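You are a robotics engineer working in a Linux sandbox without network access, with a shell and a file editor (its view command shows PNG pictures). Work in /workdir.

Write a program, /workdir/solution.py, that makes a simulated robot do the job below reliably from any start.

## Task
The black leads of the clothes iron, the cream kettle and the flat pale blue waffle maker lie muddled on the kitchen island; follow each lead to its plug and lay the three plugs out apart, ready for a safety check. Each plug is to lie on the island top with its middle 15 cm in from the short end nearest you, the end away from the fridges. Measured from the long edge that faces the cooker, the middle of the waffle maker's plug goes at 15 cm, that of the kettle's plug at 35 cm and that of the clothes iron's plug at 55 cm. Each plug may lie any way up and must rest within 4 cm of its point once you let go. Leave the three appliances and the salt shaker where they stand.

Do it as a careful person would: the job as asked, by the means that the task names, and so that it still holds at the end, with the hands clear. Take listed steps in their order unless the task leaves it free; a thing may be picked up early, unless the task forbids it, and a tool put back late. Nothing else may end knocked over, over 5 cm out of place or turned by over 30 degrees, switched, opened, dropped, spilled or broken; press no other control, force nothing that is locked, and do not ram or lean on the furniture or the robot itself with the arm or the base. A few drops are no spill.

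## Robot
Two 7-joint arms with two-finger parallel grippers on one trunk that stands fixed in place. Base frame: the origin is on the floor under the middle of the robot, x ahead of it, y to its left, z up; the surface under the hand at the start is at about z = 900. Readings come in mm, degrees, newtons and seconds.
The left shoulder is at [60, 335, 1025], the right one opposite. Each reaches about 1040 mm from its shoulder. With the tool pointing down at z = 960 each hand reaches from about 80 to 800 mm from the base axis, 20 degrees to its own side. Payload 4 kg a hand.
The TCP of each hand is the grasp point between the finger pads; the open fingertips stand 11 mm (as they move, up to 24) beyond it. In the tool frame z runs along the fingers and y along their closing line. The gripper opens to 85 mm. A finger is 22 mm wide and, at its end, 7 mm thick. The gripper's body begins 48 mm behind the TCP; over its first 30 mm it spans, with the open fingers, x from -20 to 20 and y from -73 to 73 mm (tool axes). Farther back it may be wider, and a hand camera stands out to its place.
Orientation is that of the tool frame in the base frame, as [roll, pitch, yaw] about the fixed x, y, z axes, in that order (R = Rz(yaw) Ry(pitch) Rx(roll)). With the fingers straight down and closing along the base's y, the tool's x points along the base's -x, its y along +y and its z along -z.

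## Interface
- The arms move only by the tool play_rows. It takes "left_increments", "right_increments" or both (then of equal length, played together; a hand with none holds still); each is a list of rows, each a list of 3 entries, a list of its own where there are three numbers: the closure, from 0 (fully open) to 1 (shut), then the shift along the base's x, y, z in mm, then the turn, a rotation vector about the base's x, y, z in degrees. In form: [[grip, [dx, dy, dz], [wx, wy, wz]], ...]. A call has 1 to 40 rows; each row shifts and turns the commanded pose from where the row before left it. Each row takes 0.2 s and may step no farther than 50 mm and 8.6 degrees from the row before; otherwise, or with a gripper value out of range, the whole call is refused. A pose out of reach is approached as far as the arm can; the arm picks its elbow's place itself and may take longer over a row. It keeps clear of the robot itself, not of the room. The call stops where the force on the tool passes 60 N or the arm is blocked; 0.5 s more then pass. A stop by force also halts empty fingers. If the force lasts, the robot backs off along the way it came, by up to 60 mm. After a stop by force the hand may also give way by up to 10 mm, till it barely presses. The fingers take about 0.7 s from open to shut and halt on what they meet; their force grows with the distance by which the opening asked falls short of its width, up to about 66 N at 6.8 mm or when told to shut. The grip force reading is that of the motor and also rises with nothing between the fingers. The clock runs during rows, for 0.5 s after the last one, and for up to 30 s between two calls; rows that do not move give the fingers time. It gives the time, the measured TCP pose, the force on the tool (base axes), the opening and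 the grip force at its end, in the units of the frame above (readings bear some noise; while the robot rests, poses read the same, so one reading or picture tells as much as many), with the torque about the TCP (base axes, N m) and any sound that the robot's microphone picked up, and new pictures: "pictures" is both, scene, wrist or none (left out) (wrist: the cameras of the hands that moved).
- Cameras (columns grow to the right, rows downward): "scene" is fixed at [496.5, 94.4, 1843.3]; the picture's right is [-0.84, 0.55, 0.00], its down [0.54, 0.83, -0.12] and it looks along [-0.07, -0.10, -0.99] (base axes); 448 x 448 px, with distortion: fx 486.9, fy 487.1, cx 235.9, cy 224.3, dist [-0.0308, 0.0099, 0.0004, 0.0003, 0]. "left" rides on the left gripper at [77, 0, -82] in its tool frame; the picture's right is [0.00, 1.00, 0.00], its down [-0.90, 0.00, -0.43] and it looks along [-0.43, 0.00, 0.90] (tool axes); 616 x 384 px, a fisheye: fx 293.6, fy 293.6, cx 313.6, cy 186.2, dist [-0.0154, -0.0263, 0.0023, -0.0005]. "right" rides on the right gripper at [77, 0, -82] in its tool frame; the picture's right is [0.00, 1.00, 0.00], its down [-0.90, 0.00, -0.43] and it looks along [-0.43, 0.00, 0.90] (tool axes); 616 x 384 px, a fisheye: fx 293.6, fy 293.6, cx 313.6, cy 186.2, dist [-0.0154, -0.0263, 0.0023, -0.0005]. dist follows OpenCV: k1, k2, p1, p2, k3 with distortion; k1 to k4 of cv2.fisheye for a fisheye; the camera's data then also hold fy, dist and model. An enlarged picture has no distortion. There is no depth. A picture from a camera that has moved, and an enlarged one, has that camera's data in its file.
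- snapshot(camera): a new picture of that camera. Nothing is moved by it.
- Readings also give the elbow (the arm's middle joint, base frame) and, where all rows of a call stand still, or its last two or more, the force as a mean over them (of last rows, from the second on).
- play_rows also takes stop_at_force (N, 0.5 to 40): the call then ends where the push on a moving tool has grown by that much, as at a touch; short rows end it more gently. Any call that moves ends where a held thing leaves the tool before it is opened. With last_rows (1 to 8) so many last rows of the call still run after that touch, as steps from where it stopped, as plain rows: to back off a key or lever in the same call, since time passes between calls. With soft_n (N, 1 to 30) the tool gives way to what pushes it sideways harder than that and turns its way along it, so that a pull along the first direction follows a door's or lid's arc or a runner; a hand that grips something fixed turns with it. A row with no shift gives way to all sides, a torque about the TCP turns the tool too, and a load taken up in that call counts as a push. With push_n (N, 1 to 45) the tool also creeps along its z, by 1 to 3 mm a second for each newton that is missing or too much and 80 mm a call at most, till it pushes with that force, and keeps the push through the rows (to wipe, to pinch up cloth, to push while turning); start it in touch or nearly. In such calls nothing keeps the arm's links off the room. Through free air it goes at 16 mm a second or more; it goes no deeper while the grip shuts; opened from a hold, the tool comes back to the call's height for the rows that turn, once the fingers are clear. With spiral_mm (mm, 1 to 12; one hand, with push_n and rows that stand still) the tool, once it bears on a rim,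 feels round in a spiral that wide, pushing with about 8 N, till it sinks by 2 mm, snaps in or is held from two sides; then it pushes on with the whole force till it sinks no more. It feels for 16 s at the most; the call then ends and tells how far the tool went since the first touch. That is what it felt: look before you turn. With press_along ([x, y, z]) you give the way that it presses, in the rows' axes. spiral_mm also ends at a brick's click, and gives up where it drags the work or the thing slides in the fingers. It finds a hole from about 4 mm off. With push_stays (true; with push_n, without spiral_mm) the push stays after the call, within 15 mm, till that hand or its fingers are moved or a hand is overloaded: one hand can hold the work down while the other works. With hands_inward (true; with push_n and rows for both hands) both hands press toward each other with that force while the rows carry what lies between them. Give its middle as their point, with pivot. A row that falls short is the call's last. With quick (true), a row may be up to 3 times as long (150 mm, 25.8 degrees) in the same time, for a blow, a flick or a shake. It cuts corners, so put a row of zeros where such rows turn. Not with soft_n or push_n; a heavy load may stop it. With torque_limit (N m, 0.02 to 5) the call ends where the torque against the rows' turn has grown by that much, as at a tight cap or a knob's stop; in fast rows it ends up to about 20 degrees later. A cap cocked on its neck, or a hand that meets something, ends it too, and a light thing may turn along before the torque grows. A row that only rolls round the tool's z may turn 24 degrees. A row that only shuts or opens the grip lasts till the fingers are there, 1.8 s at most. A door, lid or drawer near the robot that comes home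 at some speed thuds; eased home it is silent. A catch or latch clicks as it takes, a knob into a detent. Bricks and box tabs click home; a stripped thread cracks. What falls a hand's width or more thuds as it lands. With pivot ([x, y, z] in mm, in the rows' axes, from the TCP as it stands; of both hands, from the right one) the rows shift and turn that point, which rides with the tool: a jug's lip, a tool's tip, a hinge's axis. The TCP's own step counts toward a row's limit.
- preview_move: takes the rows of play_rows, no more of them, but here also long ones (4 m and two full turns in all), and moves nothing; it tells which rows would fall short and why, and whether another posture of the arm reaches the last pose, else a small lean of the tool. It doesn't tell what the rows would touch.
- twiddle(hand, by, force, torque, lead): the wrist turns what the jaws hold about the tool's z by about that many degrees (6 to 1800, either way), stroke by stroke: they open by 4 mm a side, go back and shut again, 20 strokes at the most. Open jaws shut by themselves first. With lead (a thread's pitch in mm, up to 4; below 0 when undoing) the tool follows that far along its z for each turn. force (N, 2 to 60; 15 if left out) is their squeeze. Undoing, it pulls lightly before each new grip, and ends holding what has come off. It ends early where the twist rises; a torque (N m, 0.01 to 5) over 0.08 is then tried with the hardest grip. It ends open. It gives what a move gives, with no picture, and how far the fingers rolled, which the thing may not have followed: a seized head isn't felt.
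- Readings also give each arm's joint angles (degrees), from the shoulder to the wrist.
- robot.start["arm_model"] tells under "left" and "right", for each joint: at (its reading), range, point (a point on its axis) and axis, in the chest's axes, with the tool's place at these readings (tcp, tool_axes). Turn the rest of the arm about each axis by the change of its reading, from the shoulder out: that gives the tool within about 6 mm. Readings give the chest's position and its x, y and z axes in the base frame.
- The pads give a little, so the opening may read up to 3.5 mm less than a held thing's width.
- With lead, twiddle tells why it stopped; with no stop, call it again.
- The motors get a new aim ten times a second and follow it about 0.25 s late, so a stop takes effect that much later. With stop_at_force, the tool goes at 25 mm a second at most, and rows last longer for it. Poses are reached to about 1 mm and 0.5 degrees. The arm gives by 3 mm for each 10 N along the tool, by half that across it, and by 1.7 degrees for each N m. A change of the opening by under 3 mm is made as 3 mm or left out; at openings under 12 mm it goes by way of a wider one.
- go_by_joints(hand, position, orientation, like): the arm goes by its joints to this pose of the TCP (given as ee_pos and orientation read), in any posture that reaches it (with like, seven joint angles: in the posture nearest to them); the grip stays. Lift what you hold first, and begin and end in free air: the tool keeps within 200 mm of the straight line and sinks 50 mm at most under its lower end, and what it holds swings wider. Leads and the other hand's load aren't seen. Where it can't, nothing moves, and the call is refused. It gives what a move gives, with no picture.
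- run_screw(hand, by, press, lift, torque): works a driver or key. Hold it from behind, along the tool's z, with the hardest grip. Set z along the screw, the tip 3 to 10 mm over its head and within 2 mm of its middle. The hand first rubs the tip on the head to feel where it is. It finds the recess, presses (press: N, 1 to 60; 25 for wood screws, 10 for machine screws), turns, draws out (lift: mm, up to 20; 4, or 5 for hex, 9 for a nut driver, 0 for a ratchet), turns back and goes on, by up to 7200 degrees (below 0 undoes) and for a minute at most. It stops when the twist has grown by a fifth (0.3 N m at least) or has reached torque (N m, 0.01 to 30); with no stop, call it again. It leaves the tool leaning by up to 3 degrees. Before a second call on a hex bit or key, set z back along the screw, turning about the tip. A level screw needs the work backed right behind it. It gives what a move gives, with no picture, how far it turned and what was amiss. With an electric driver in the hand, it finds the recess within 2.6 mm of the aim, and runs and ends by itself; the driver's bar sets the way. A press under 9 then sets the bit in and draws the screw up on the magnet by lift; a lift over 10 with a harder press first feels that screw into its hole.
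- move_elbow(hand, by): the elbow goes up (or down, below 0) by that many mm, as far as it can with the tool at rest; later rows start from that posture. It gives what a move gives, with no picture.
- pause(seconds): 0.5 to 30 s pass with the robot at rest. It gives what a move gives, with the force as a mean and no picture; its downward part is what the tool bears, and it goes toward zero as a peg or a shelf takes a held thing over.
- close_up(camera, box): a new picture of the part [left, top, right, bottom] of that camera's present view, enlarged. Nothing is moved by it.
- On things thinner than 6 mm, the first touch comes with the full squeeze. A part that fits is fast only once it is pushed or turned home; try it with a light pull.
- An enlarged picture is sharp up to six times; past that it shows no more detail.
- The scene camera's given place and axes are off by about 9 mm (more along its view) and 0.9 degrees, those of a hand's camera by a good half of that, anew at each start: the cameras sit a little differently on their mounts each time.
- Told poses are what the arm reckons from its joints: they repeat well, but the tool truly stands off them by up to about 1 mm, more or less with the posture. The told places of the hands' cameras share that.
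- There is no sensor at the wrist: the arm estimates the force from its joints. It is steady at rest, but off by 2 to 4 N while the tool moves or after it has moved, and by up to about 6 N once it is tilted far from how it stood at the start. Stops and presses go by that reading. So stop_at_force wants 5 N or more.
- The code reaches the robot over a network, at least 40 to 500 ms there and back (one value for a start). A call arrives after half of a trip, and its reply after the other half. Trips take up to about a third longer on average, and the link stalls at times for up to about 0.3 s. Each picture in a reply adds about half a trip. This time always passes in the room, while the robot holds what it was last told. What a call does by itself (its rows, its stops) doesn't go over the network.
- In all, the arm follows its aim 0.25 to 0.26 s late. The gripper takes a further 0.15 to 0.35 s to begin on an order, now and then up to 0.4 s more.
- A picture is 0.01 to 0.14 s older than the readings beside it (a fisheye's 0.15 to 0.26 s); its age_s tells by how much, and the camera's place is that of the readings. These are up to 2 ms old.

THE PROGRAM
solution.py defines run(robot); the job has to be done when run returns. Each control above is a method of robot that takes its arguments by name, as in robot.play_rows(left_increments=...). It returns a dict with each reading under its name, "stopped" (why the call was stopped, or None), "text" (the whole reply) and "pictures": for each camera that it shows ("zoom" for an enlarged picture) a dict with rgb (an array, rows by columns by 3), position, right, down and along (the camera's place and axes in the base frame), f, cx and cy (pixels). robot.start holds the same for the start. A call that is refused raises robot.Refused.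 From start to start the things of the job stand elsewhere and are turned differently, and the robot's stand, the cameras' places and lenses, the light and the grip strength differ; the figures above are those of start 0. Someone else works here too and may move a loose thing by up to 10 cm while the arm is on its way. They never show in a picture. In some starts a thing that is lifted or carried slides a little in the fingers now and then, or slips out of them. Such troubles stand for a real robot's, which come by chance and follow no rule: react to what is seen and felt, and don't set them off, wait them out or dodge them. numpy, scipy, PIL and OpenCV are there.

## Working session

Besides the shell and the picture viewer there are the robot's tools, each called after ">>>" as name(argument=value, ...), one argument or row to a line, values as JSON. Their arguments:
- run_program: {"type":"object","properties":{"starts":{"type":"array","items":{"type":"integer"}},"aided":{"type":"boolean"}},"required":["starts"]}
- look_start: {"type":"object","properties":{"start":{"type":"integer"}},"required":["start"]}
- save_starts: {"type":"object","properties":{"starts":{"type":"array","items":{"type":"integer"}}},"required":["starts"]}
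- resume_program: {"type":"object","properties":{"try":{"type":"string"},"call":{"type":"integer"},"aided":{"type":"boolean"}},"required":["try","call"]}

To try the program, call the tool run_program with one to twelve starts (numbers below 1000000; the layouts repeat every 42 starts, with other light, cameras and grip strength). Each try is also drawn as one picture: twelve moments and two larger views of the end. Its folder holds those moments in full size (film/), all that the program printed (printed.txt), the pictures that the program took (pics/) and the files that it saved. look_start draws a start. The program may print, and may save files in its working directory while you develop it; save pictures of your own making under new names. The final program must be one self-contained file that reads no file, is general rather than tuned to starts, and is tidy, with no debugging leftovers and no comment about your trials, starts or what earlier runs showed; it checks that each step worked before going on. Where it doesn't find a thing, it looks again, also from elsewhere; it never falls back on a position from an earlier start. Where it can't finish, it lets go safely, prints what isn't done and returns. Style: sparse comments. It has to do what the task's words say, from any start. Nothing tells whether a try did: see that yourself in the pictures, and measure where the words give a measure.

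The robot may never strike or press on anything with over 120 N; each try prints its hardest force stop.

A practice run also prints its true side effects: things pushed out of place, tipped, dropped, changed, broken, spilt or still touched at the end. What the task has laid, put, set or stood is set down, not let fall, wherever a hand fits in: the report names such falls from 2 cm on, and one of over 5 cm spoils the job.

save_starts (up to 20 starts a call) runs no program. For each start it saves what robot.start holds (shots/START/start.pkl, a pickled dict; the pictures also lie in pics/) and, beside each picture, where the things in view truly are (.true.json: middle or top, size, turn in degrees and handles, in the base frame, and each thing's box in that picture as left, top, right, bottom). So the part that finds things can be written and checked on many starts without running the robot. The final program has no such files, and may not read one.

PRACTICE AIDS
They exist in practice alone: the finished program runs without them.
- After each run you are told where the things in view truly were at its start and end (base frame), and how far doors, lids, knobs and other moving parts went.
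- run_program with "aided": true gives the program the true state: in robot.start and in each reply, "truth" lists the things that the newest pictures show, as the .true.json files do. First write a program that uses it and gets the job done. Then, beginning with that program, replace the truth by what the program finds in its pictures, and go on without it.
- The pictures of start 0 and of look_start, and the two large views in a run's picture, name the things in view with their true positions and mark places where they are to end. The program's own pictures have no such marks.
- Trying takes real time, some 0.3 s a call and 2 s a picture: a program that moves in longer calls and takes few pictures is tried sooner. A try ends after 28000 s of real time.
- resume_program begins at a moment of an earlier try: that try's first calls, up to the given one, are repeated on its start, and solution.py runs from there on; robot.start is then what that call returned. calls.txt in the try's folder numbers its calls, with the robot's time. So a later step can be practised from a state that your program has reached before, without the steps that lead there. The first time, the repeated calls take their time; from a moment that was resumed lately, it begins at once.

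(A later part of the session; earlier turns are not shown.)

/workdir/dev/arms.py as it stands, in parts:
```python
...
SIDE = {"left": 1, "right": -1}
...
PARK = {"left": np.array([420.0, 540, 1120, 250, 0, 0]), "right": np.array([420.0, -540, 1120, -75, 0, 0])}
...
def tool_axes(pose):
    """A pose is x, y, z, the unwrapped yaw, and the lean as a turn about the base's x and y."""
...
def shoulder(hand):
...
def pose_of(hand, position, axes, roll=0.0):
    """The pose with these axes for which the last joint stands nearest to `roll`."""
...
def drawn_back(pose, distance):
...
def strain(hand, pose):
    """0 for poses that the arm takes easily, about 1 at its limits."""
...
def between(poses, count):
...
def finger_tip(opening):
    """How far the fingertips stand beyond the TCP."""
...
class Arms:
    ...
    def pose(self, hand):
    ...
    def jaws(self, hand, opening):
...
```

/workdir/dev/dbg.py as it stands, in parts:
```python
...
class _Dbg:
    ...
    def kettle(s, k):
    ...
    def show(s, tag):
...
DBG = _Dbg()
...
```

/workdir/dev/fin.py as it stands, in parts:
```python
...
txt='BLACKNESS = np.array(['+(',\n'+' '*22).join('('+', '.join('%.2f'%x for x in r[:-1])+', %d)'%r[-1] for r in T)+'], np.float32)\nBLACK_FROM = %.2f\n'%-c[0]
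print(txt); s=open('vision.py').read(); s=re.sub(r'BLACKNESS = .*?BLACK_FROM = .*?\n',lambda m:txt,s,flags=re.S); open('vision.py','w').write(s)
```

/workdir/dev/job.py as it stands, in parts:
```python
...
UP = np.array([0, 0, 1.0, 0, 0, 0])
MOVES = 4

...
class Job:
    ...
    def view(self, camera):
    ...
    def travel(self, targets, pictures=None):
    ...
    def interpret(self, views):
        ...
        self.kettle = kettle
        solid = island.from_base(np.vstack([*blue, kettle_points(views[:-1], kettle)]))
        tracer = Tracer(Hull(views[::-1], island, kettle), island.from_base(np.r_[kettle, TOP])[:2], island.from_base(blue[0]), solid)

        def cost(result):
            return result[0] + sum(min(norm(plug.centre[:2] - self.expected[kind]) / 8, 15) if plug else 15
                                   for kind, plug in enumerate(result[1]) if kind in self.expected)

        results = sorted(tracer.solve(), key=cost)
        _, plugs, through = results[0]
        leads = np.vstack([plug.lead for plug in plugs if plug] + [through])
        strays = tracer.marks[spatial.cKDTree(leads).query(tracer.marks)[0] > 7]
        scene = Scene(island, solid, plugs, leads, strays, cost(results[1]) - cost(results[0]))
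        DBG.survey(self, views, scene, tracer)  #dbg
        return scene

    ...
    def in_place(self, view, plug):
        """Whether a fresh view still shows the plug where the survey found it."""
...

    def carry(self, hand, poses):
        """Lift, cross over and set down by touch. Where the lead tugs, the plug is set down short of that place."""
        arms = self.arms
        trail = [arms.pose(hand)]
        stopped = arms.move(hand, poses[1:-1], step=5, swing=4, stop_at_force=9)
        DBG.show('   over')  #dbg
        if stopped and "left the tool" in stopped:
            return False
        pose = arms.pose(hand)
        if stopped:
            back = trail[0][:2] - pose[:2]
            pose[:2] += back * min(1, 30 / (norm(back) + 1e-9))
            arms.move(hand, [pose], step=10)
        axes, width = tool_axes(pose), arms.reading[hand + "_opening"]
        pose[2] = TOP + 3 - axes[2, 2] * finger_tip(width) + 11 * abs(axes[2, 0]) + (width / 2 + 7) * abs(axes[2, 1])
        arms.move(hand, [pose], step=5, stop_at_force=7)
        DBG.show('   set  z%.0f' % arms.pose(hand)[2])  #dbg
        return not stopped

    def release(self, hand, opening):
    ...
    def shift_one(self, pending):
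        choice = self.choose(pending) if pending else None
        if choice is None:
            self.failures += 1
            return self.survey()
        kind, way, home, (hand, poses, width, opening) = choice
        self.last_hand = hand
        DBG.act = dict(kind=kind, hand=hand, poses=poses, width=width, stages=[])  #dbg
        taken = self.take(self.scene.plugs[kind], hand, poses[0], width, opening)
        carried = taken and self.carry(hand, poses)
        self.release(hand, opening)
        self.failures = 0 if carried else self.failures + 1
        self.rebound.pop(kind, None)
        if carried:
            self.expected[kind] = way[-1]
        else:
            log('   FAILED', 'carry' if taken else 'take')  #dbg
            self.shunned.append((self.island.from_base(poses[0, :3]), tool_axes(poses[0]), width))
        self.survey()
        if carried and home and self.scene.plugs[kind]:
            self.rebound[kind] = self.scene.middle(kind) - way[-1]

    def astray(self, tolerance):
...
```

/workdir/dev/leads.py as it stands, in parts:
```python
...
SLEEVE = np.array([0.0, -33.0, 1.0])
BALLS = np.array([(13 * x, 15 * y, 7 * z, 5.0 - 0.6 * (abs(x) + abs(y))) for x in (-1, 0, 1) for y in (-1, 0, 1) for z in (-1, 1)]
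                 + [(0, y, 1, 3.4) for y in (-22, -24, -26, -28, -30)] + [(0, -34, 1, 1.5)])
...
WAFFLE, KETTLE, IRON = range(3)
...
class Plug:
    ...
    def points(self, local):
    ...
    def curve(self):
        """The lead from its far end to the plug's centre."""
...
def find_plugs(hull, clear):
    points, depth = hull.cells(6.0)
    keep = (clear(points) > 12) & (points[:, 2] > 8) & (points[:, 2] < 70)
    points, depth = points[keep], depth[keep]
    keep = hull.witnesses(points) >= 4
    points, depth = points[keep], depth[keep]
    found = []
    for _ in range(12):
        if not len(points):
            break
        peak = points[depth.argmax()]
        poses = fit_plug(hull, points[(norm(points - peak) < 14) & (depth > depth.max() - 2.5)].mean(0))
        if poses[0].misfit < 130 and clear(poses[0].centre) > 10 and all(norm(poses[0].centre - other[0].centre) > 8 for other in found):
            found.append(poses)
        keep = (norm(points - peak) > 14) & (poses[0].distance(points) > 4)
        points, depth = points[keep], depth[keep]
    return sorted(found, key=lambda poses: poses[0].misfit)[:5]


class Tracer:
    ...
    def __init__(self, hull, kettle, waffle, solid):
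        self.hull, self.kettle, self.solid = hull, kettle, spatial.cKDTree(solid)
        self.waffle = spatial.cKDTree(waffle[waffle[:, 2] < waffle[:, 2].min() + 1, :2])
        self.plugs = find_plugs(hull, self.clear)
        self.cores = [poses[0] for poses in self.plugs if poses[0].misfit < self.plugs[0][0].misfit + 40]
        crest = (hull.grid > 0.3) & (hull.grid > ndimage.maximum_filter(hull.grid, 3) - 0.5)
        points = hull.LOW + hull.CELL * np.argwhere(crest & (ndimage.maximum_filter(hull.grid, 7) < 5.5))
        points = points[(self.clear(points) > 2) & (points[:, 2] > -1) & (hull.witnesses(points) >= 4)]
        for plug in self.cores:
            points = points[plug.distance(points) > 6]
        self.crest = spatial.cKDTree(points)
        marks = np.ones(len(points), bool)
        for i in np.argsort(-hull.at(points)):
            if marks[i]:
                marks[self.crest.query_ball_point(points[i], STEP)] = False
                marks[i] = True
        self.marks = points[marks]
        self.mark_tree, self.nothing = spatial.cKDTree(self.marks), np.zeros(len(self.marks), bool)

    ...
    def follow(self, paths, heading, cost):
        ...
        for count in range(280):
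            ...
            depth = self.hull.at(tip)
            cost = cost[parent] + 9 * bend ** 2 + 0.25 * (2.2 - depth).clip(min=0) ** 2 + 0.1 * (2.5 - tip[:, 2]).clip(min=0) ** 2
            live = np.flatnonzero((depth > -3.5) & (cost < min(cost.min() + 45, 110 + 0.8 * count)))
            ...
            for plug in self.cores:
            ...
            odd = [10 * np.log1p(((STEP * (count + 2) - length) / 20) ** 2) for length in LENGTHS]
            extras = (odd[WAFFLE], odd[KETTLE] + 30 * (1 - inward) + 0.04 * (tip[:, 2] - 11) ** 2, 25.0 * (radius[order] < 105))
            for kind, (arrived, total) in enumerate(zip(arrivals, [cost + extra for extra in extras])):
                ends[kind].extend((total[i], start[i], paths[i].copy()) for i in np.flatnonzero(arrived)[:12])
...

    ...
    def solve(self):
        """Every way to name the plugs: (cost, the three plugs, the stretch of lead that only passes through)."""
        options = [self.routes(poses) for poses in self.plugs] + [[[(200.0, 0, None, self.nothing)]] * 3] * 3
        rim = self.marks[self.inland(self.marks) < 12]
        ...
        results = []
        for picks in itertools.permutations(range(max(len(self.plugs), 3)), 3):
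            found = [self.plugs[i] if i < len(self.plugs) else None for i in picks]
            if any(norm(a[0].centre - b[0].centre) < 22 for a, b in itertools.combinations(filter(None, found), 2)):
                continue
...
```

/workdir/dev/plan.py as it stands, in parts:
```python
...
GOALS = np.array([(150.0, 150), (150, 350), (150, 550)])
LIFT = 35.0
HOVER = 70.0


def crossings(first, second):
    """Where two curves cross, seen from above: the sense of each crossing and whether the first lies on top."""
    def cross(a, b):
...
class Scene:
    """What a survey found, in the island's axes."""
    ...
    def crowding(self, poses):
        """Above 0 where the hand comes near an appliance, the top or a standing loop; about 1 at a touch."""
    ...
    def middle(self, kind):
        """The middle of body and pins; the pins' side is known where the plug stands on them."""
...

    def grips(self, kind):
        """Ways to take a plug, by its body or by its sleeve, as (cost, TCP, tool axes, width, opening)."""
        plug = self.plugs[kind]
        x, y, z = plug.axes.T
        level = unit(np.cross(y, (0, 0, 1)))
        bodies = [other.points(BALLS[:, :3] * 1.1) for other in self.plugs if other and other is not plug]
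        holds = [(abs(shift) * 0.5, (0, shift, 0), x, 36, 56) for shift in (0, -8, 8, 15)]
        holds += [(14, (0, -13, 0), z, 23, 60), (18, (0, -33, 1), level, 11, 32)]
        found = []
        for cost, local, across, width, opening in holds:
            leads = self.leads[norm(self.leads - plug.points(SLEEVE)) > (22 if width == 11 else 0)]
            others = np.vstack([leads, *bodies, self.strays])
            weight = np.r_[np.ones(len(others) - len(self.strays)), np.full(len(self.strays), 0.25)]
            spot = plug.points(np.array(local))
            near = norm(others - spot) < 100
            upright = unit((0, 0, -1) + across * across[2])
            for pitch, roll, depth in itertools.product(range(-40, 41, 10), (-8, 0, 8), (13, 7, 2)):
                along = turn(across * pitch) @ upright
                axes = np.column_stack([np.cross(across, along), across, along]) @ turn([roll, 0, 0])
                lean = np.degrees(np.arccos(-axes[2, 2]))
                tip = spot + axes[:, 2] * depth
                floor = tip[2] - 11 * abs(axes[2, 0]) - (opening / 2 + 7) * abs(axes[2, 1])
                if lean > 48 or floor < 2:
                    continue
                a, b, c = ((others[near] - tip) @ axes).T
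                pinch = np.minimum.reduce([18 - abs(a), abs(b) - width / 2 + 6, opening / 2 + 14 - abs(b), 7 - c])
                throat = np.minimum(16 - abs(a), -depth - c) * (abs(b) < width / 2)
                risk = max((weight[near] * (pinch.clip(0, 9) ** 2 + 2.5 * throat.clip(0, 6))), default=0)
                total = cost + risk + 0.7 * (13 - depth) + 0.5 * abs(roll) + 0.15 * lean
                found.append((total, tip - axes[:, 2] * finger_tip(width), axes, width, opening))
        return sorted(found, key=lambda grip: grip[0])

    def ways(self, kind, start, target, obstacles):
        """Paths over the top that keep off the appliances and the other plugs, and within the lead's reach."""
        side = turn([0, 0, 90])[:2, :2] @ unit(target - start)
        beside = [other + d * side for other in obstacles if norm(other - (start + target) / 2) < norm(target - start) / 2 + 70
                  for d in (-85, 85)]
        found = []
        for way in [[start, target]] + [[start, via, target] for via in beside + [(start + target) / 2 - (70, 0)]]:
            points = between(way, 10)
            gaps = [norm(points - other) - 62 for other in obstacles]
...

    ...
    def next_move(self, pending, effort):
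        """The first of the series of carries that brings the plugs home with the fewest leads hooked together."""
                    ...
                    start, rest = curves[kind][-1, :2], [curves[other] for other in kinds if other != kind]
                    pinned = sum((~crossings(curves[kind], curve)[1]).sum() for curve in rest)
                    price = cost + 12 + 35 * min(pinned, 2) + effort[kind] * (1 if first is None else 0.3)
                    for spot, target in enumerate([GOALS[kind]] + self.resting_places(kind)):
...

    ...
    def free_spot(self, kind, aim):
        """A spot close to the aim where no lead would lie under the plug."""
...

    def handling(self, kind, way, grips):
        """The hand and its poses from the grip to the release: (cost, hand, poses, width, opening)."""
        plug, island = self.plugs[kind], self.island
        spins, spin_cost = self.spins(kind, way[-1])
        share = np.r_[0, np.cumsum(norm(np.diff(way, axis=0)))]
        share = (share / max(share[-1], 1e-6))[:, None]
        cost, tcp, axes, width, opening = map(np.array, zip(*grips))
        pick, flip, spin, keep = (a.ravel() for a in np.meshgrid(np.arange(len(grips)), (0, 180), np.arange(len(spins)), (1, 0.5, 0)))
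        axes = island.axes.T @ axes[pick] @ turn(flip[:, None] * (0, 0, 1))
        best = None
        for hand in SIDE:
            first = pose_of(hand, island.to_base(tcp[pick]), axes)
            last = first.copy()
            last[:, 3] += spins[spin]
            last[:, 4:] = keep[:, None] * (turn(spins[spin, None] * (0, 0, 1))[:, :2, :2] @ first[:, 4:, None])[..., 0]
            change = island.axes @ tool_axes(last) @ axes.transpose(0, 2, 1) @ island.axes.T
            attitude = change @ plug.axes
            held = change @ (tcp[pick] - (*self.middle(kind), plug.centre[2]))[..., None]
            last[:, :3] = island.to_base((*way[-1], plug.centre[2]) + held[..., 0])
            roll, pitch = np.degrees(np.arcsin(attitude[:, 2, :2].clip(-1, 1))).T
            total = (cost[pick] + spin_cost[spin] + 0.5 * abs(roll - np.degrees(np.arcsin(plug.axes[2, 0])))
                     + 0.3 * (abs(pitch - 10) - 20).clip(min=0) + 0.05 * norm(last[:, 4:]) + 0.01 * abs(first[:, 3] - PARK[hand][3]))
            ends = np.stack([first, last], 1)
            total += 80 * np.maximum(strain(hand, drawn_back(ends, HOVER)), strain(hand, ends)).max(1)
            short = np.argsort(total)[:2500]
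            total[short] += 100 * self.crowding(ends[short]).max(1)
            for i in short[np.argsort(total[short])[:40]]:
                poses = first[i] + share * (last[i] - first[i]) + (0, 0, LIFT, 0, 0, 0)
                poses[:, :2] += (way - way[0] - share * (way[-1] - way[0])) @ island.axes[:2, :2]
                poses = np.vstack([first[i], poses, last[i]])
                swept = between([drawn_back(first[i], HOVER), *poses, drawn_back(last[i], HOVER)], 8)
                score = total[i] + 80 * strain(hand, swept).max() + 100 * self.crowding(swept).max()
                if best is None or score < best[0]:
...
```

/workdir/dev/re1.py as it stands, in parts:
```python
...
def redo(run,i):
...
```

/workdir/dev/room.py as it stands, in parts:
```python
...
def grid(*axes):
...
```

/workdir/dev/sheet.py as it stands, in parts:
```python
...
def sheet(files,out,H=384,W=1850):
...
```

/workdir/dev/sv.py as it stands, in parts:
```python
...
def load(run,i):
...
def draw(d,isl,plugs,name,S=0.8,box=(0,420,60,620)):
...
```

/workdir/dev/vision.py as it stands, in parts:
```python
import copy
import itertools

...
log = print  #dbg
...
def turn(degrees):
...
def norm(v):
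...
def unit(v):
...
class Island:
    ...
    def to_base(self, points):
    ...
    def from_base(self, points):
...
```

```bash
cd /workdir/dev; export OMP_NUM_THREADS=1 OPENBLAS_NUM_THREADS=1; cp plan.py /tmp/plan_v1.py; cp job.py /tmp/job_v1.py; python - <<'E'
s=open('plan.py').read()
a=s.index("    def grips(self, kind):"); b=s.index("    def ways(self")
s=s[:a]+'''    def grips(self, kind):
        """Ways to take a plug, by its body or by its sleeve, the best first."""
        plug, island = self.plugs[kind], self.island
        x, y, z = plug.axes.T
        bodies = [other.points(BALLS[:, :3] * 1.1) for other in self.plugs if other and other is not plug]
        holds = [(abs(shift) * 0.5, (0, shift, 0), x, 36, 56) for shift in (0, -8, 8, 15)]
        holds += [(14, (0, -13, 0), z, 23, 60), (22, (0, -33, 1), unit(np.cross(y, (0, 0, 1))), 11, 34)]
        pitch, roll, depth = grid(range(-40, 41, 10), range(-24, 25, 8), (13, 7, 2)).reshape(-1, 3).T
        found = []
        for cost, local, across, width, opening in holds:
            along = turn(across * pitch[:, None]) @ unit((0, 0, -1) + across * across[2])
            axes = np.stack([np.cross(across, along), across + 0 * along, along], -1) @ turn(roll[:, None] * (1, 0, 0))
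            spot = plug.points(np.array(local))
            tip, lean = spot + axes[..., 2] * depth[:, None], np.degrees(np.arccos(-axes[:, 2, 2]))
            floor = tip[:, 2] - 11 * abs(axes[:, 2, 0]) - (opening / 2 + 7) * abs(axes[:, 2, 1])
            leads = self.leads[norm(self.leads - plug.points(SLEEVE)) > (22 if width == 11 else 0)]
            risk = 0
            for others, weight in ((np.vstack([leads, *bodies]), 1), (self.strays, 0.25)):
                a, b, c = np.moveaxis((others[norm(others - spot) < 100] - tip[:, None]) @ axes, -1, 0)
                pinch = np.minimum.reduce([18 - abs(a), abs(b) - width / 2 + 6, opening / 2 + 14 - abs(b), 7 - c])
                throat = np.minimum(16 - abs(a), -depth[:, None] - c) * (abs(b) < width / 2)
                risk = np.maximum(risk, weight * (pinch.clip(0, 9) ** 2 + 2.5 * throat.clip(0, 6)).max(1, initial=0))
            total = cost + risk + 0.7 * (13 - depth) + 0.15 * lean + (0.1 * abs(roll) if width == 11 else 0.05 * roll ** 2)
            keep = (lean < 48) & (floor > 2)
            tcp = island.to_base(tip - axes[..., 2] * finger_tip(width))[keep]
            widest = width + 2.5 + (width == 36) * (abs(roll) / 3.5) + (width == 23) * 20
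            for hand, flip in itertools.product(SIDE, (0, 180)) if keep.any() else ():
                poses = pose_of(hand, tcp, island.axes.T @ axes[keep] @ turn([0, 0, flip]))
                found += [Grip(price, hand, pose, width, most, opening) for price, pose, most
                          in zip(total[keep] + self.awkwardness(hand, poses), poses, widest[keep])]
        return sorted(found, key=lambda grip: grip.cost)

    def awkwardness(self, hand, poses):
        return 80 * np.maximum(strain(hand, poses), strain(hand, drawn_back(poses, HOVER))) + 100 * self.crowding(poses)

'''+s[b:]
a=s.index("    def handling(self")
s=s[:a]+'''    def handling(self, kind, way, grips):
        """The best grip for this carry, and the hand's poses from there to the release: (cost, grip, poses)."""
        plug, island = self.plugs[kind], self.island
        spins, spin_cost = self.spins(kind, way[-1])
        share = np.r_[0, np.cumsum(norm(np.diff(way, axis=0)))]
        share = (share / max(share[-1], 1e-6))[:, None]
        best = None
        for hand in SIDE:
            own = [grip for grip in grips if grip.hand == hand][:60]
            pick, spin, keep, outward = grid(range(len(own)), range(len(spins)), (2, 1, 0), (0, 15)).reshape(-1, 4).astype(int).T
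            first = np.array([grip.pose for grip in own])[pick]
            last = first.copy()
            last[:, 3] += spins[spin]
            last[:, 4:] = keep[:, None] / 2 * (turn(spins[spin, None] * (0, 0, 1))[:, :2, :2] @ first[:, 4:, None])[..., 0]
            last[:, 4:] += outward[:, None] * unit(np.cross(island.to_base([*way[-1], 0]) - shoulder(hand), (0, 0, 1)))[:2]
            change = island.axes @ tool_axes(last) @ tool_axes(first).transpose(0, 2, 1) @ island.axes.T
            held = change @ (island.from_base(first[:, :3]) - (*self.middle(kind), plug.centre[2]))[..., None]
            last[:, :3] = island.to_base((*way[-1], plug.centre[2]) + held[..., 0])
            roll, pitch = np.degrees(np.arcsin((change @ plug.axes)[:, 2, :2].clip(-1, 1))).T
            total = (np.array([grip.cost for grip in own])[pick] + spin_cost[spin] + 0.01 * abs(first[:, 3] - PARK[hand][3])
                     + 0.5 * abs(roll - np.degrees(np.arcsin(plug.axes[2, 0]))) + 0.3 * (abs(pitch - 10) - 20).clip(min=0)
                     + 0.05 * norm(last[:, 4:]) + 80 * np.maximum(strain(hand, last), strain(hand, drawn_back(last, HOVER))))
            for i in np.argsort(total)[:60]:
                poses = first[i] + share * (last[i] - first[i]) + (0, 0, LIFT, 0, 0, 0)
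                poses[:, :2] += (way - way[0] - share * (way[-1] - way[0])) @ island.axes[:2, :2]
                poses = np.vstack([first[i], poses, last[i]])
                swept = between([drawn_back(first[i], HOVER), *poses, drawn_back(last[i], HOVER)], 8)
                score = total[i] + 80 * strain(hand, swept).max() + 100 * self.crowding(swept).max()
                if best is None or score < best[0]:
                    best = score, own[pick[i]], poses
        return best
'''
s=s.replace("HOVER = 70.0\n","HOVER = 70.0\nGrip = collections.namedtuple(\"Grip\", \"cost hand pose width widest opening\")\n")
open('plan.py','w').write(s)
s=open('vision.py').read().replace("import copy\n","import collections\nimport copy\n"); open('vision.py','w').write(s)
s=open('job.py').read()
a=s.index("    def grips(self, kind):"); b=s.index("    def carry(self")
s=s[:a]+'''    def grips(self, kind):
        """The ways to take a plug; those like a grip that failed come later."""
        grips = self.scene.grips(kind)
        for failed in self.shunned:
            gaps = norm(np.array([grip.pose for grip in grips])[:, :3] - failed.pose[:3]) / 25
            grips = [grip._replace(cost=grip.cost + (gap < 1) * (10 + 25 * (grip.width == failed.width) * max(1 - gap, 0.3)))
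                     for grip, gap in zip(grips, gaps)]
        return sorted(grips, key=lambda grip: grip.cost)

    def choose(self, pending):
        """The next carry: which plug, which way, whether that takes it home, and how the hand does it."""
        scene = self.scene
        grips = [self.grips(kind) if plug else [] for kind, plug in enumerate(scene.plugs)]
        effort = [own[0].cost if own else 1e4 for own in grips]
        move = scene.next_move(pending, effort)
        if move is None:
            kind = min(pending, key=effort.__getitem__)
            move = 0, (kind, np.array([scene.plugs[kind].centre[:2], GOALS[kind]]), True)
        kind, way, home = move[1]
        if not grips[kind]:
            return None
        way = way.copy()
        if home:
            way[-1] = scene.free_spot(kind, way[-1])
        plan = scene.handling(kind, way, grips[kind])
        if home and kind in self.rebound and abs(plan[2][-1, 3] - plan[2][0, 3]) < 50:
            way[-1] = GOALS[kind] - self.rebound[kind] * min(0.8, 45 / (norm(self.rebound[kind]) + 1e-9))
            plan = scene.handling(kind, way, grips[kind])
        log('MOVE', 'WKI'[kind], 'home' if home else 'ASIDE', 'score %.0f' % move[0], 'effort', np.round(effort), 'way', way.round().ravel())  #dbg
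        log('   cost %.0f' % plan[0], plan[1].hand, plan[2][0].round(), plan[2][-1].round(), 'width', plan[1].width, plan[1].widest)  #dbg
        return kind, way, home, *plan[1:]

    def take(self, plug, grip):
        arms, hand = self.arms, grip.hand
        if not self.travel({hand: drawn_back(grip.pose, HOVER)}, "wrist") or not self.in_place(self.view(hand), plug):
            return False
        arms.jaws(hand, grip.opening)
        arms.move(hand, [drawn_back(grip.pose, 45)], step=15)
        arms.move(hand, [grip.pose], step=5, stop_at_force=10)
        DBG.show('   down')  #dbg
        if norm(arms.pose(hand)[:3] - grip.pose[:3]) > 6:
            return False
        held = arms.jaws(hand, max(grip.width - 16, 0))
        DBG.show('   grip %.1f' % held)  #dbg
        return grip.width - 3.5 < held < grip.widest

'''+s[b:]
s=s.replace("kind, way, home, (hand, poses, width, opening) = choice\n        self.last_hand = hand","kind, way, home, grip, poses = choice\n        hand = self.last_hand = grip.hand")
s=s.replace("poses=poses, width=width, stages","poses=poses, width=grip.width, stages").replace("self.take(self.scene.plugs[kind], hand, poses[0], width, opening)","self.take(self.scene.plugs[kind], grip)").replace("self.release(hand, opening)","self.release(hand, grip.opening)")
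s=s.replace("self.shunned.append((self.island.from_base(poses[0, :3]), tool_axes(poses[0]), width))","self.shunned.append(grip)").replace("MOVES = 4","MOVES = 9")
open('job.py','w').write(s)
E
cat > t28.py <<'E'
from re1 import *
import plan
np.set_printoptions(linewidth=200,suppress=True)
J.log=print
for a in sys.argv[1:]:
    if 'start' in a: run=a; continue
    d,isl,pl=load(run,int(a)); j=Job.__new__(Job); j.scene=Scene(isl,d['solid'],pl,d['leads'],d['strays']); j.shunned=[]; j.rebound={}
    t=time.time(); print(run,a); 
    if all(pl):
        j.choose(j.astray(22) or [0]); print('  %.1fs'%(time.time()-t))
        if os.environ.get('K'): k=int(os.environ['K']); r=j.scene.handling(k,np.array([pl[k].centre[:2],GOALS[k]]),j.grips(k)); print('    ',round(r[0]),r[1].hand,r[1].width,r[1].widest,r[2][[0,-1]].round().tolist())
E
K=2 python t28.py 010_start4 0 3 010_start11 0 2 009_start0 0 010_start12 0 010_start8 0
```

```text
010_start4 0
   wound 134
MOVE W home score 253 effort [28. 26. 53.] way [282. 263. 144. 160.]
   cost 29 right [609. -76. 946. -79.   0.   0.] [ 456.  -53.  946. -109.    0.    0.] width 11 13.5
  2.5s
     54 left 11 13.5 [[748.0, 27.0, 950.0, 249.0, 1.0, -26.0], [704.0, 157.0, 950.0, 249.0, 1.0, -26.0]]
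010_start4 3
MOVE I home score 85 effort [ 1.  7. 36.] way [244. 483. 150. 550.]
   cost 40 left [745.  95. 938.  90. -39.  -1.] [728. 208. 938.  90. -39.  -1.] width 36 43.07142857142857
  1.0s
     40 left 36 43.07142857142857 [[745.0, 95.0, 938.0, 90.0, -39.0, -1.0], [728.0, 208.0, 938.0, 90.0, -39.0, -1.0]]
010_start11 0
   wound 21
MOVE K home score 215 effort [ 9.  2. 27.] way [218. 428. 150. 350.]
   cost 4 left [719.  89. 939. 153.  -4.  -9.] [618.  81. 940. 213.   0.  -0.] width 36 38.5
  1.4s
     29 left 11 13.5 [[806.0, 88.0, 938.0, 265.0, -2.0, -24.0], [753.0, 189.0, 938.0, 265.0, -2.0, -24.0]]
010_start11 2
MOVE I home score 102 effort [38.  3. 27.] way [260. 516. 150. 550.]
   cost 29 left [804.  88. 939. 263.  -3. -24.] [751. 190. 939. 263.  -3. -24.] width 11 13.5
  0.7s
     29 left 11 13.5 [[804.0, 88.0, 939.0, 263.0, -3.0, -24.0], [751.0, 190.0, 939.0, 263.0, -3.0, -24.0]]
009_start0 0
   wound 195
MOVE K home score 261 effort [ 0. 21. 11.] way [237. 266. 150. 350.]
   cost 24 right [ 562. -122.  951.  -36.    9.    6.] [ 536.   -3.  951. -126.    6.   -9.] width 36 40.785714285714285
  2.2s
     15 right 36 40.785714285714285 [[716.0, -29.0, 940.0, -143.0, 0.0, -12.0], [680.0, 145.0, 938.0, -143.0, 9.0, -24.0]]
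010_start12 0
010_start8 0
```

```bash
cd /workdir/dev; export OMP_NUM_THREADS=1 OPENBLAS_NUM_THREADS=1; python - <<'E'
s=open('plan.py').read()
s=s.replace("""                    pinned = sum((~crossings(curves[kind], curve)[1]).sum() for curve in rest)
""","""                    pinned = sum((~crossings(curves[kind], curve)[1]).sum() * (1 if curve[-1, 2] < 200 else 0.2) for curve in rest)
""")
open('plan.py','w').write(s)
s=open('leads.py').read()
s=s.replace("poses[0].misfit < 130","poses[0].misfit < 190").replace("self.plugs[0][0].misfit + 40]","self.plugs[0][0].misfit + 55]")
open('leads.py','w').write(s)
E
sed -i 's/MOVES = 9/MOVES = 7/' job.py
python t28.py 009_start0 0 009_start29 0 010_start9 0 010_start1 0 010_start4 0 | grep MOVE; (OUT=/workdir/view/a.png python re1.py 010_start2 0 010_start7 3 010_start10 0 010_start12 0 010_start4 0 010_start1 0 010_start3 0 009_start29 9 10 13 > /tmp/r1.txt &  OUT=/workdir/view/b.png python re1.py 009_start0 0 12 14 009_start23 0 4 009_start22 0 009_start29 0 010_start8 0 010_start9 1 010_start11 1 > /tmp/r2.txt; wait); cat /tmp/r1.txt /tmp/r2.txt; python build.py
```

```text
MOVE W home score 181 effort [ 0. 21. 11.] way [220. 197. 150. 150.]
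MOVE I home score 189 effort [8. 7. 6.] way [290. 501. 150. 550.]
MOVE K home score 107 effort [0. 6. 2.] way [290. 263. 140. 356.]
MOVE I home score 146 effort [23. 49.  3.] way [194. 432. 150. 550.]
MOVE W home score 176 effort [28. 26. 53.] way [282. 263. 144. 160.]
2/0 11s 304MB 2.75 margin 169 | m8 L430 e1 y0 t5/1 | m12 L320 e1 y0 t4/4 | m17 L195 e0 y0 t7/4 
7/3 9s 402MB 3.0 margin 54 | m13 L425 e0 y0 t5/1 | m3 L320 e0 y0 t12/10 | m21 L675 e1 y-2 t54/49 
10/0 7s 412MB 2.86 margin 182 | m2 L425 e1 y0 t2/3 | m3 L320 e0 y0 t7/4 | m7 L240 e1 y0 t9/10 
12/0 11s 416MB 2.87 margin 42 | m6 L430 e0 y-1 t6/6 | m8 L320 e1 y-1 t2/2 | m5 L225 e0 y0 t5/4 
4/0 13s 416MB 2.97 margin 46 | m0 L430 e1 y0 t3/2 | m3 L325 e1 y1 t0/1 | m2 L1135 e1 y0 t6/4 
1/0 15s 421MB 3.01 margin 50 | m3 L425 e1 y0 t20/19 | m2 L320 e1 y0 t1/2 | m1 L470 e1 y0 t7/6 
3/0 10s 421MB 2.81 margin 181 | m37 L430 e0 y0 t9/9 | m5 L320 e2 y1 t9/3 | m1 L295 e1 y1 t11/13 
29/9 12s 421MB 2.99 margin 45 | m104 L560 e14 y-169 t41/34 BAD | m39 L320 e2 y0 t13/16 | m35 L200 e10 y-37 t86/90 BAD 
29/10 11s 421MB 3.05 margin 30 | m96 L540 e8 y-123 t79/34 BAD | m32 L315 e8 y6 t78/70 | m37 L200 e9 y39 t87/90 BAD 
0/0 15s 304MB 2.88 margin 34 | m8 L430 e1 y2 t7/1 | m2 L320 e2 y0 t7/7 | m3 L440 e0 y-2 t3/1 
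0/12 15s 404MB 2.97 margin 20 | m23 L425 e0 y0 t47/44 | m52 L325 e2 y2 t30/28 | m2 L345 e1 y-1 t1/5 
0/14 13s 413MB 2.99 margin 13 | m31 L425 e1 y0 t46/44 | m32 L325 e1 y1 t31/29 | m3 L340 e1 y0 t3/5 
23/0 15s 421MB 2.92 margin 127 | m7 L420 e2 y-1 t9/8 | m2 L325 e1 y0 t5/6 | m3 L750 e1 y0 t1/1 
23/4 13s 428MB 2.95 margin 134 | m135 L350 e4 y-10 t48/34 BAD | m23 L320 e2 y0 t48/46 | m2 L290 e1 y0 t7/6 
22/0 11s 434MB 3.02 margin 188 | m5 L430 e2 y0 t22/21 | m5 L325 e1 y-1 t2/1 | m5 L325 e0 y2 t26/25 
29/0 19s 434MB 3.0 margin 33 | m2 L430 e1 y0 t5/5 | m3 L315 e0 y-1 t8/9 | m0 L390 e1 y0 t2/3 
8/0 17s 434MB 2.79 margin 1 | m12 L435 e119 y62 t6/3 BAD | m4 L325 e121 y-61 t3/0 BAD | m5 L210 e2 y0 t4/3 
9/1 8s 435MB 2.99 margin 121 | m50 L420 e0 y0 t4/1 | m1 L335 e0 y0 t3/2 | m1 L195 e1 y0 t2/1 
11/1 12s 435MB 2.99 margin 56 | m1 L430 e1 y0 t5/2 | m11 L320 e1 y2 t35/24 | m1 L630 e2 y-2 t5/6 
1272 linesTraceback (most recent call last):
  File "/workdir/dev/re1.py", line 27, in <module>
    t=time.time(); d,isl,scene=redo(run,int(a)); name=run.split('start')[1]+'/'+a
                               ~~~~^^^^^^^^^^^^
  File "/workdir/dev/re1.py", line 13, in redo
    return d,isl,j.interpret(vs)
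                 ~~~~~~~~~~~^^^^
  File "/workdir/dev/job.py", line 135, in interpret
    _, plugs, through = results[0]
                        ~~~~~~~^^^
IndexError: list index out of range
```

```bash
cd /workdir/dev; export OMP_NUM_THREADS=1 OPENBLAS_NUM_THREADS=1; python - <<'E'
s=open('leads.py').read()
s=s.replace("""+ [[[(200.0, 0, None, self.nothing)]] * 3] * 3""","""+ [[[(200.0, 0, None, self.nothing)]] * 3]""")
s=s.replace("""        for picks in itertools.permutations(range(max(len(self.plugs), 3)), 3):
            found = [self.plugs[i] if i < len(self.plugs) else None for i in picks]
""","""        for picks in itertools.product(range(len(options)), repeat=3):
            found = [(self.plugs + [None])[i] for i in picks]
""")
open('leads.py','w').write(s)
s=open('job.py').read()
s=s.replace("        results = sorted(tracer.solve(), key=cost)\n","        if not tracer.plugs:\n            return None\n        results = sorted(tracer.solve(), key=cost)\n")
open('job.py','w').write(s)
E
cat > t29.py <<'E'
from re1 import *
run,i=sys.argv[1],int(sys.argv[2])
d,isl,scene=redo(run,i); tr=J.DBG.tracer; out=[]
for c,pl,th in tr.solve()[:3]:
    out.append(draw(d,isl,pl,'%.0f'%c,2.4,(140,400,150,480)))
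sheet(out,'/workdir/view/a.png',500,1950)
E
python t29.py 010_start8 0; cp ../view/a.png ../view/b.png;  python t23.py 010_start8 0 270 340 20 110
```

```text
(no output)
```

View /workdir/view/b.png

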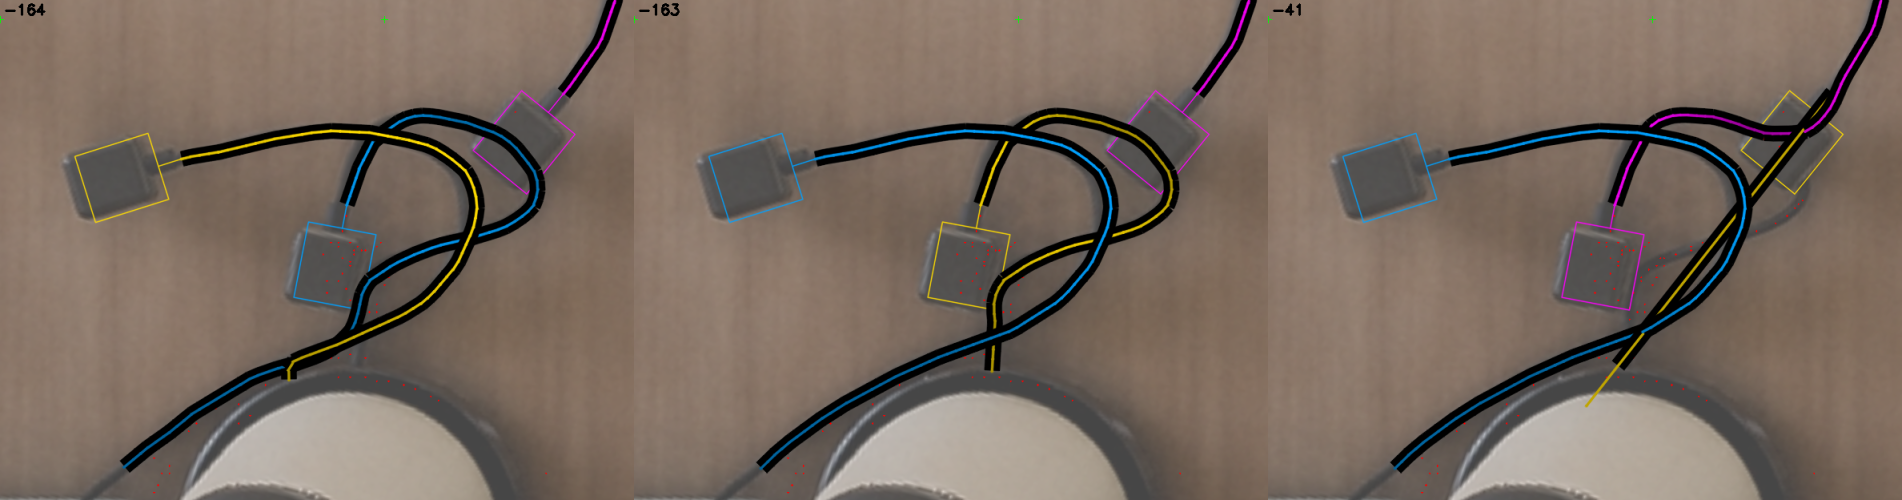

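View /workdir/view/a.png

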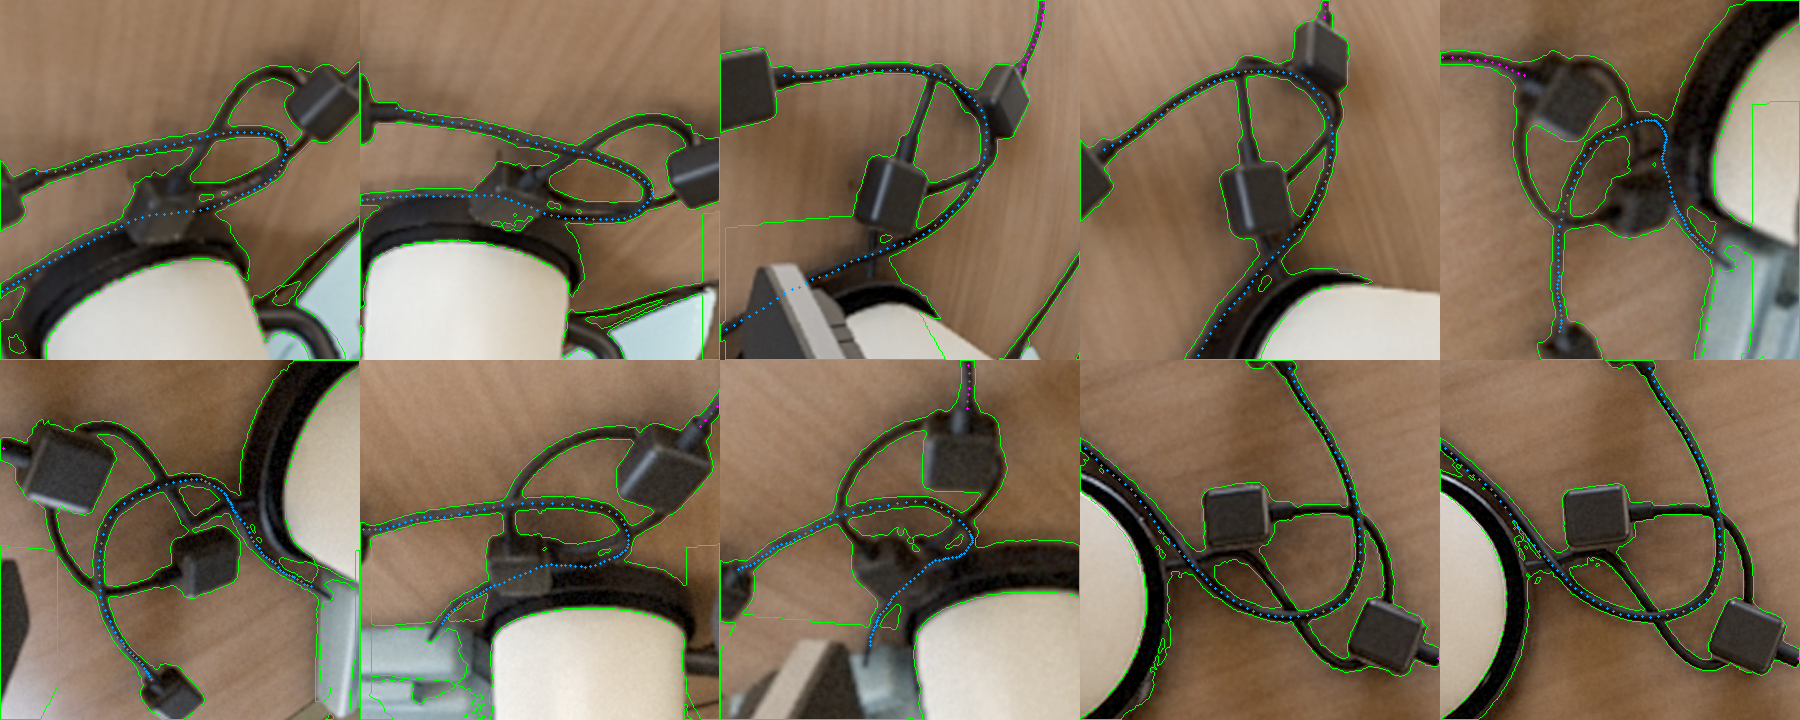

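```bash
cd /workdir/dev; export OMP_NUM_THREADS=1 OPENBLAS_NUM_THREADS=1; python - <<'E'
s=open('leads.py').read()
s=s.replace("cost[parent] + 9 * bend ** 2 +","cost[parent] + 9 * bend ** 2 + 20 * bend ** 4 +")
s=s.replace("""            extras = (odd[WAFFLE], odd[KETTLE] + 30 * (1 - inward) + 0.04 * (tip[:, 2] - 11) ** 2, 25.0 * (radius[order] < 105))
""","""            askew = 30 * (1 - inward) + 0.04 * (tip[:, 2] - 11) ** 2 + (0.02 * (tip[:, 1] - self.kettle[1]) ** 2).clip(max=25)
            extras = (odd[WAFFLE], odd[KETTLE] + askew, 25.0 * (radius[order] < 105))
""")
open('leads.py','w').write(s)
E
(OUT=/workdir/view/a.png python re1.py 010_start2 0 010_start7 3 010_start10 0 010_start12 0 010_start4 0 010_start1 0 010_start3 0 009_start29 9 10 13 > /tmp/r1.txt &  OUT=/workdir/view/b.png python re1.py 009_start0 0 12 14 009_start23 0 4 009_start22 0 009_start29 0 010_start8 0 1 010_start11 1 > /tmp/r2.txt; wait); cat /tmp/r1.txt /tmp/r2.txt; python build.py
```

```text
2/0 7s 304MB 2.75 margin 169 | m8 L430 e1 y0 t5/1 | m12 L320 e1 y0 t4/4 | m17 L195 e0 y0 t7/4 
7/3 8s 400MB 3.0 margin 49 | m13 L425 e0 y0 t5/1 | m3 L320 e0 y0 t12/10 | m21 L680 e1 y-2 t54/49 
10/0 7s 408MB 2.86 margin 184 | m2 L425 e1 y0 t2/3 | m3 L320 e0 y0 t7/4 | m7 L240 e1 y0 t9/10 
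12/0 11s 416MB 2.87 margin 56 | m6 L430 e0 y-1 t6/6 | m8 L325 e1 y-1 t2/2 | m5 L225 e0 y0 t5/4 
4/0 12s 420MB 2.97 margin 62 | m0 L430 e1 y0 t3/2 | m3 L325 e1 y1 t0/1 | m2 L1135 e1 y0 t6/4 
1/0 14s 420MB 3.01 margin 50 | m3 L425 e1 y0 t20/19 | m2 L325 e1 y0 t1/2 | m1 L470 e1 y0 t7/6 
3/0 8s 421MB 2.81 margin 191 | m37 L430 e0 y0 t9/9 | m5 L320 e2 y1 t9/3 | m1 L295 e1 y1 t11/13 
29/9 11s 431MB 2.99 margin 44 | m104 L565 e14 y-169 t41/34 BAD | m39 L320 e2 y0 t13/16 | m35 L200 e10 y-37 t86/90 BAD 
29/10 14s 431MB 3.05 margin 32 | m96 L400 e8 y-123 t79/34 BAD | m32 L315 e8 y6 t78/70 | m37 L200 e9 y39 t87/90 BAD 
29/13 12s 431MB 3.03 margin 13 | MISSING | m36 L315 e8 y-11 t75/70 | m39 L200 e9 y-80 t87/90 BAD 
0/0 12s 305MB 2.88 margin 33 | m8 L430 e1 y2 t7/1 | m2 L320 e2 y0 t7/7 | m3 L440 e0 y-2 t3/1 
0/12 14s 406MB 2.97 margin 24 | m23 L425 e0 y0 t47/44 | m52 L320 e2 y2 t30/28 | m2 L345 e1 y-1 t1/5 
0/14 14s 416MB 2.99 margin 7 | m31 L430 e1 y0 t46/44 | m32 L325 e1 y1 t31/29 | m3 L340 e1 y0 t3/5 
23/0 14s 425MB 2.92 margin 150 | m7 L425 e2 y-1 t9/8 | m2 L325 e1 y0 t5/6 | m3 L745 e1 y0 t1/1 
23/4 12s 425MB 2.95 margin 105 | m135 L350 e4 y-10 t48/34 BAD | m23 L320 e2 y0 t48/46 | m2 L290 e1 y0 t7/6 
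22/0 15s 425MB 3.02 margin 188 | m5 L430 e2 y0 t22/21 | m5 L330 e1 y-1 t2/1 | m5 L330 e0 y2 t26/25 
29/0 17s 430MB 3.0 margin 26 | m2 L430 e1 y0 t5/5 | m3 L320 e0 y-1 t8/9 | m0 L390 e1 y0 t2/3 
8/0 15s 430MB 2.79 margin 77 | m4 L420 e1 y0 t3/3 | m12 L315 e2 y0 t6/0 | m5 L210 e2 y0 t4/3 
8/1 12s 430MB 2.8 margin 26 | m3 L430 e1 y0 t2/3 | m9 L325 e2 y-1 t3/0 | m4 L210 e2 y0 t5/3 
11/1 10s 430MB 2.99 margin 92 | m1 L430 e1 y0 t5/2 | m11 L325 e1 y2 t35/24 | m1 L630 e2 y-2 t5/6 
1275 lines
```

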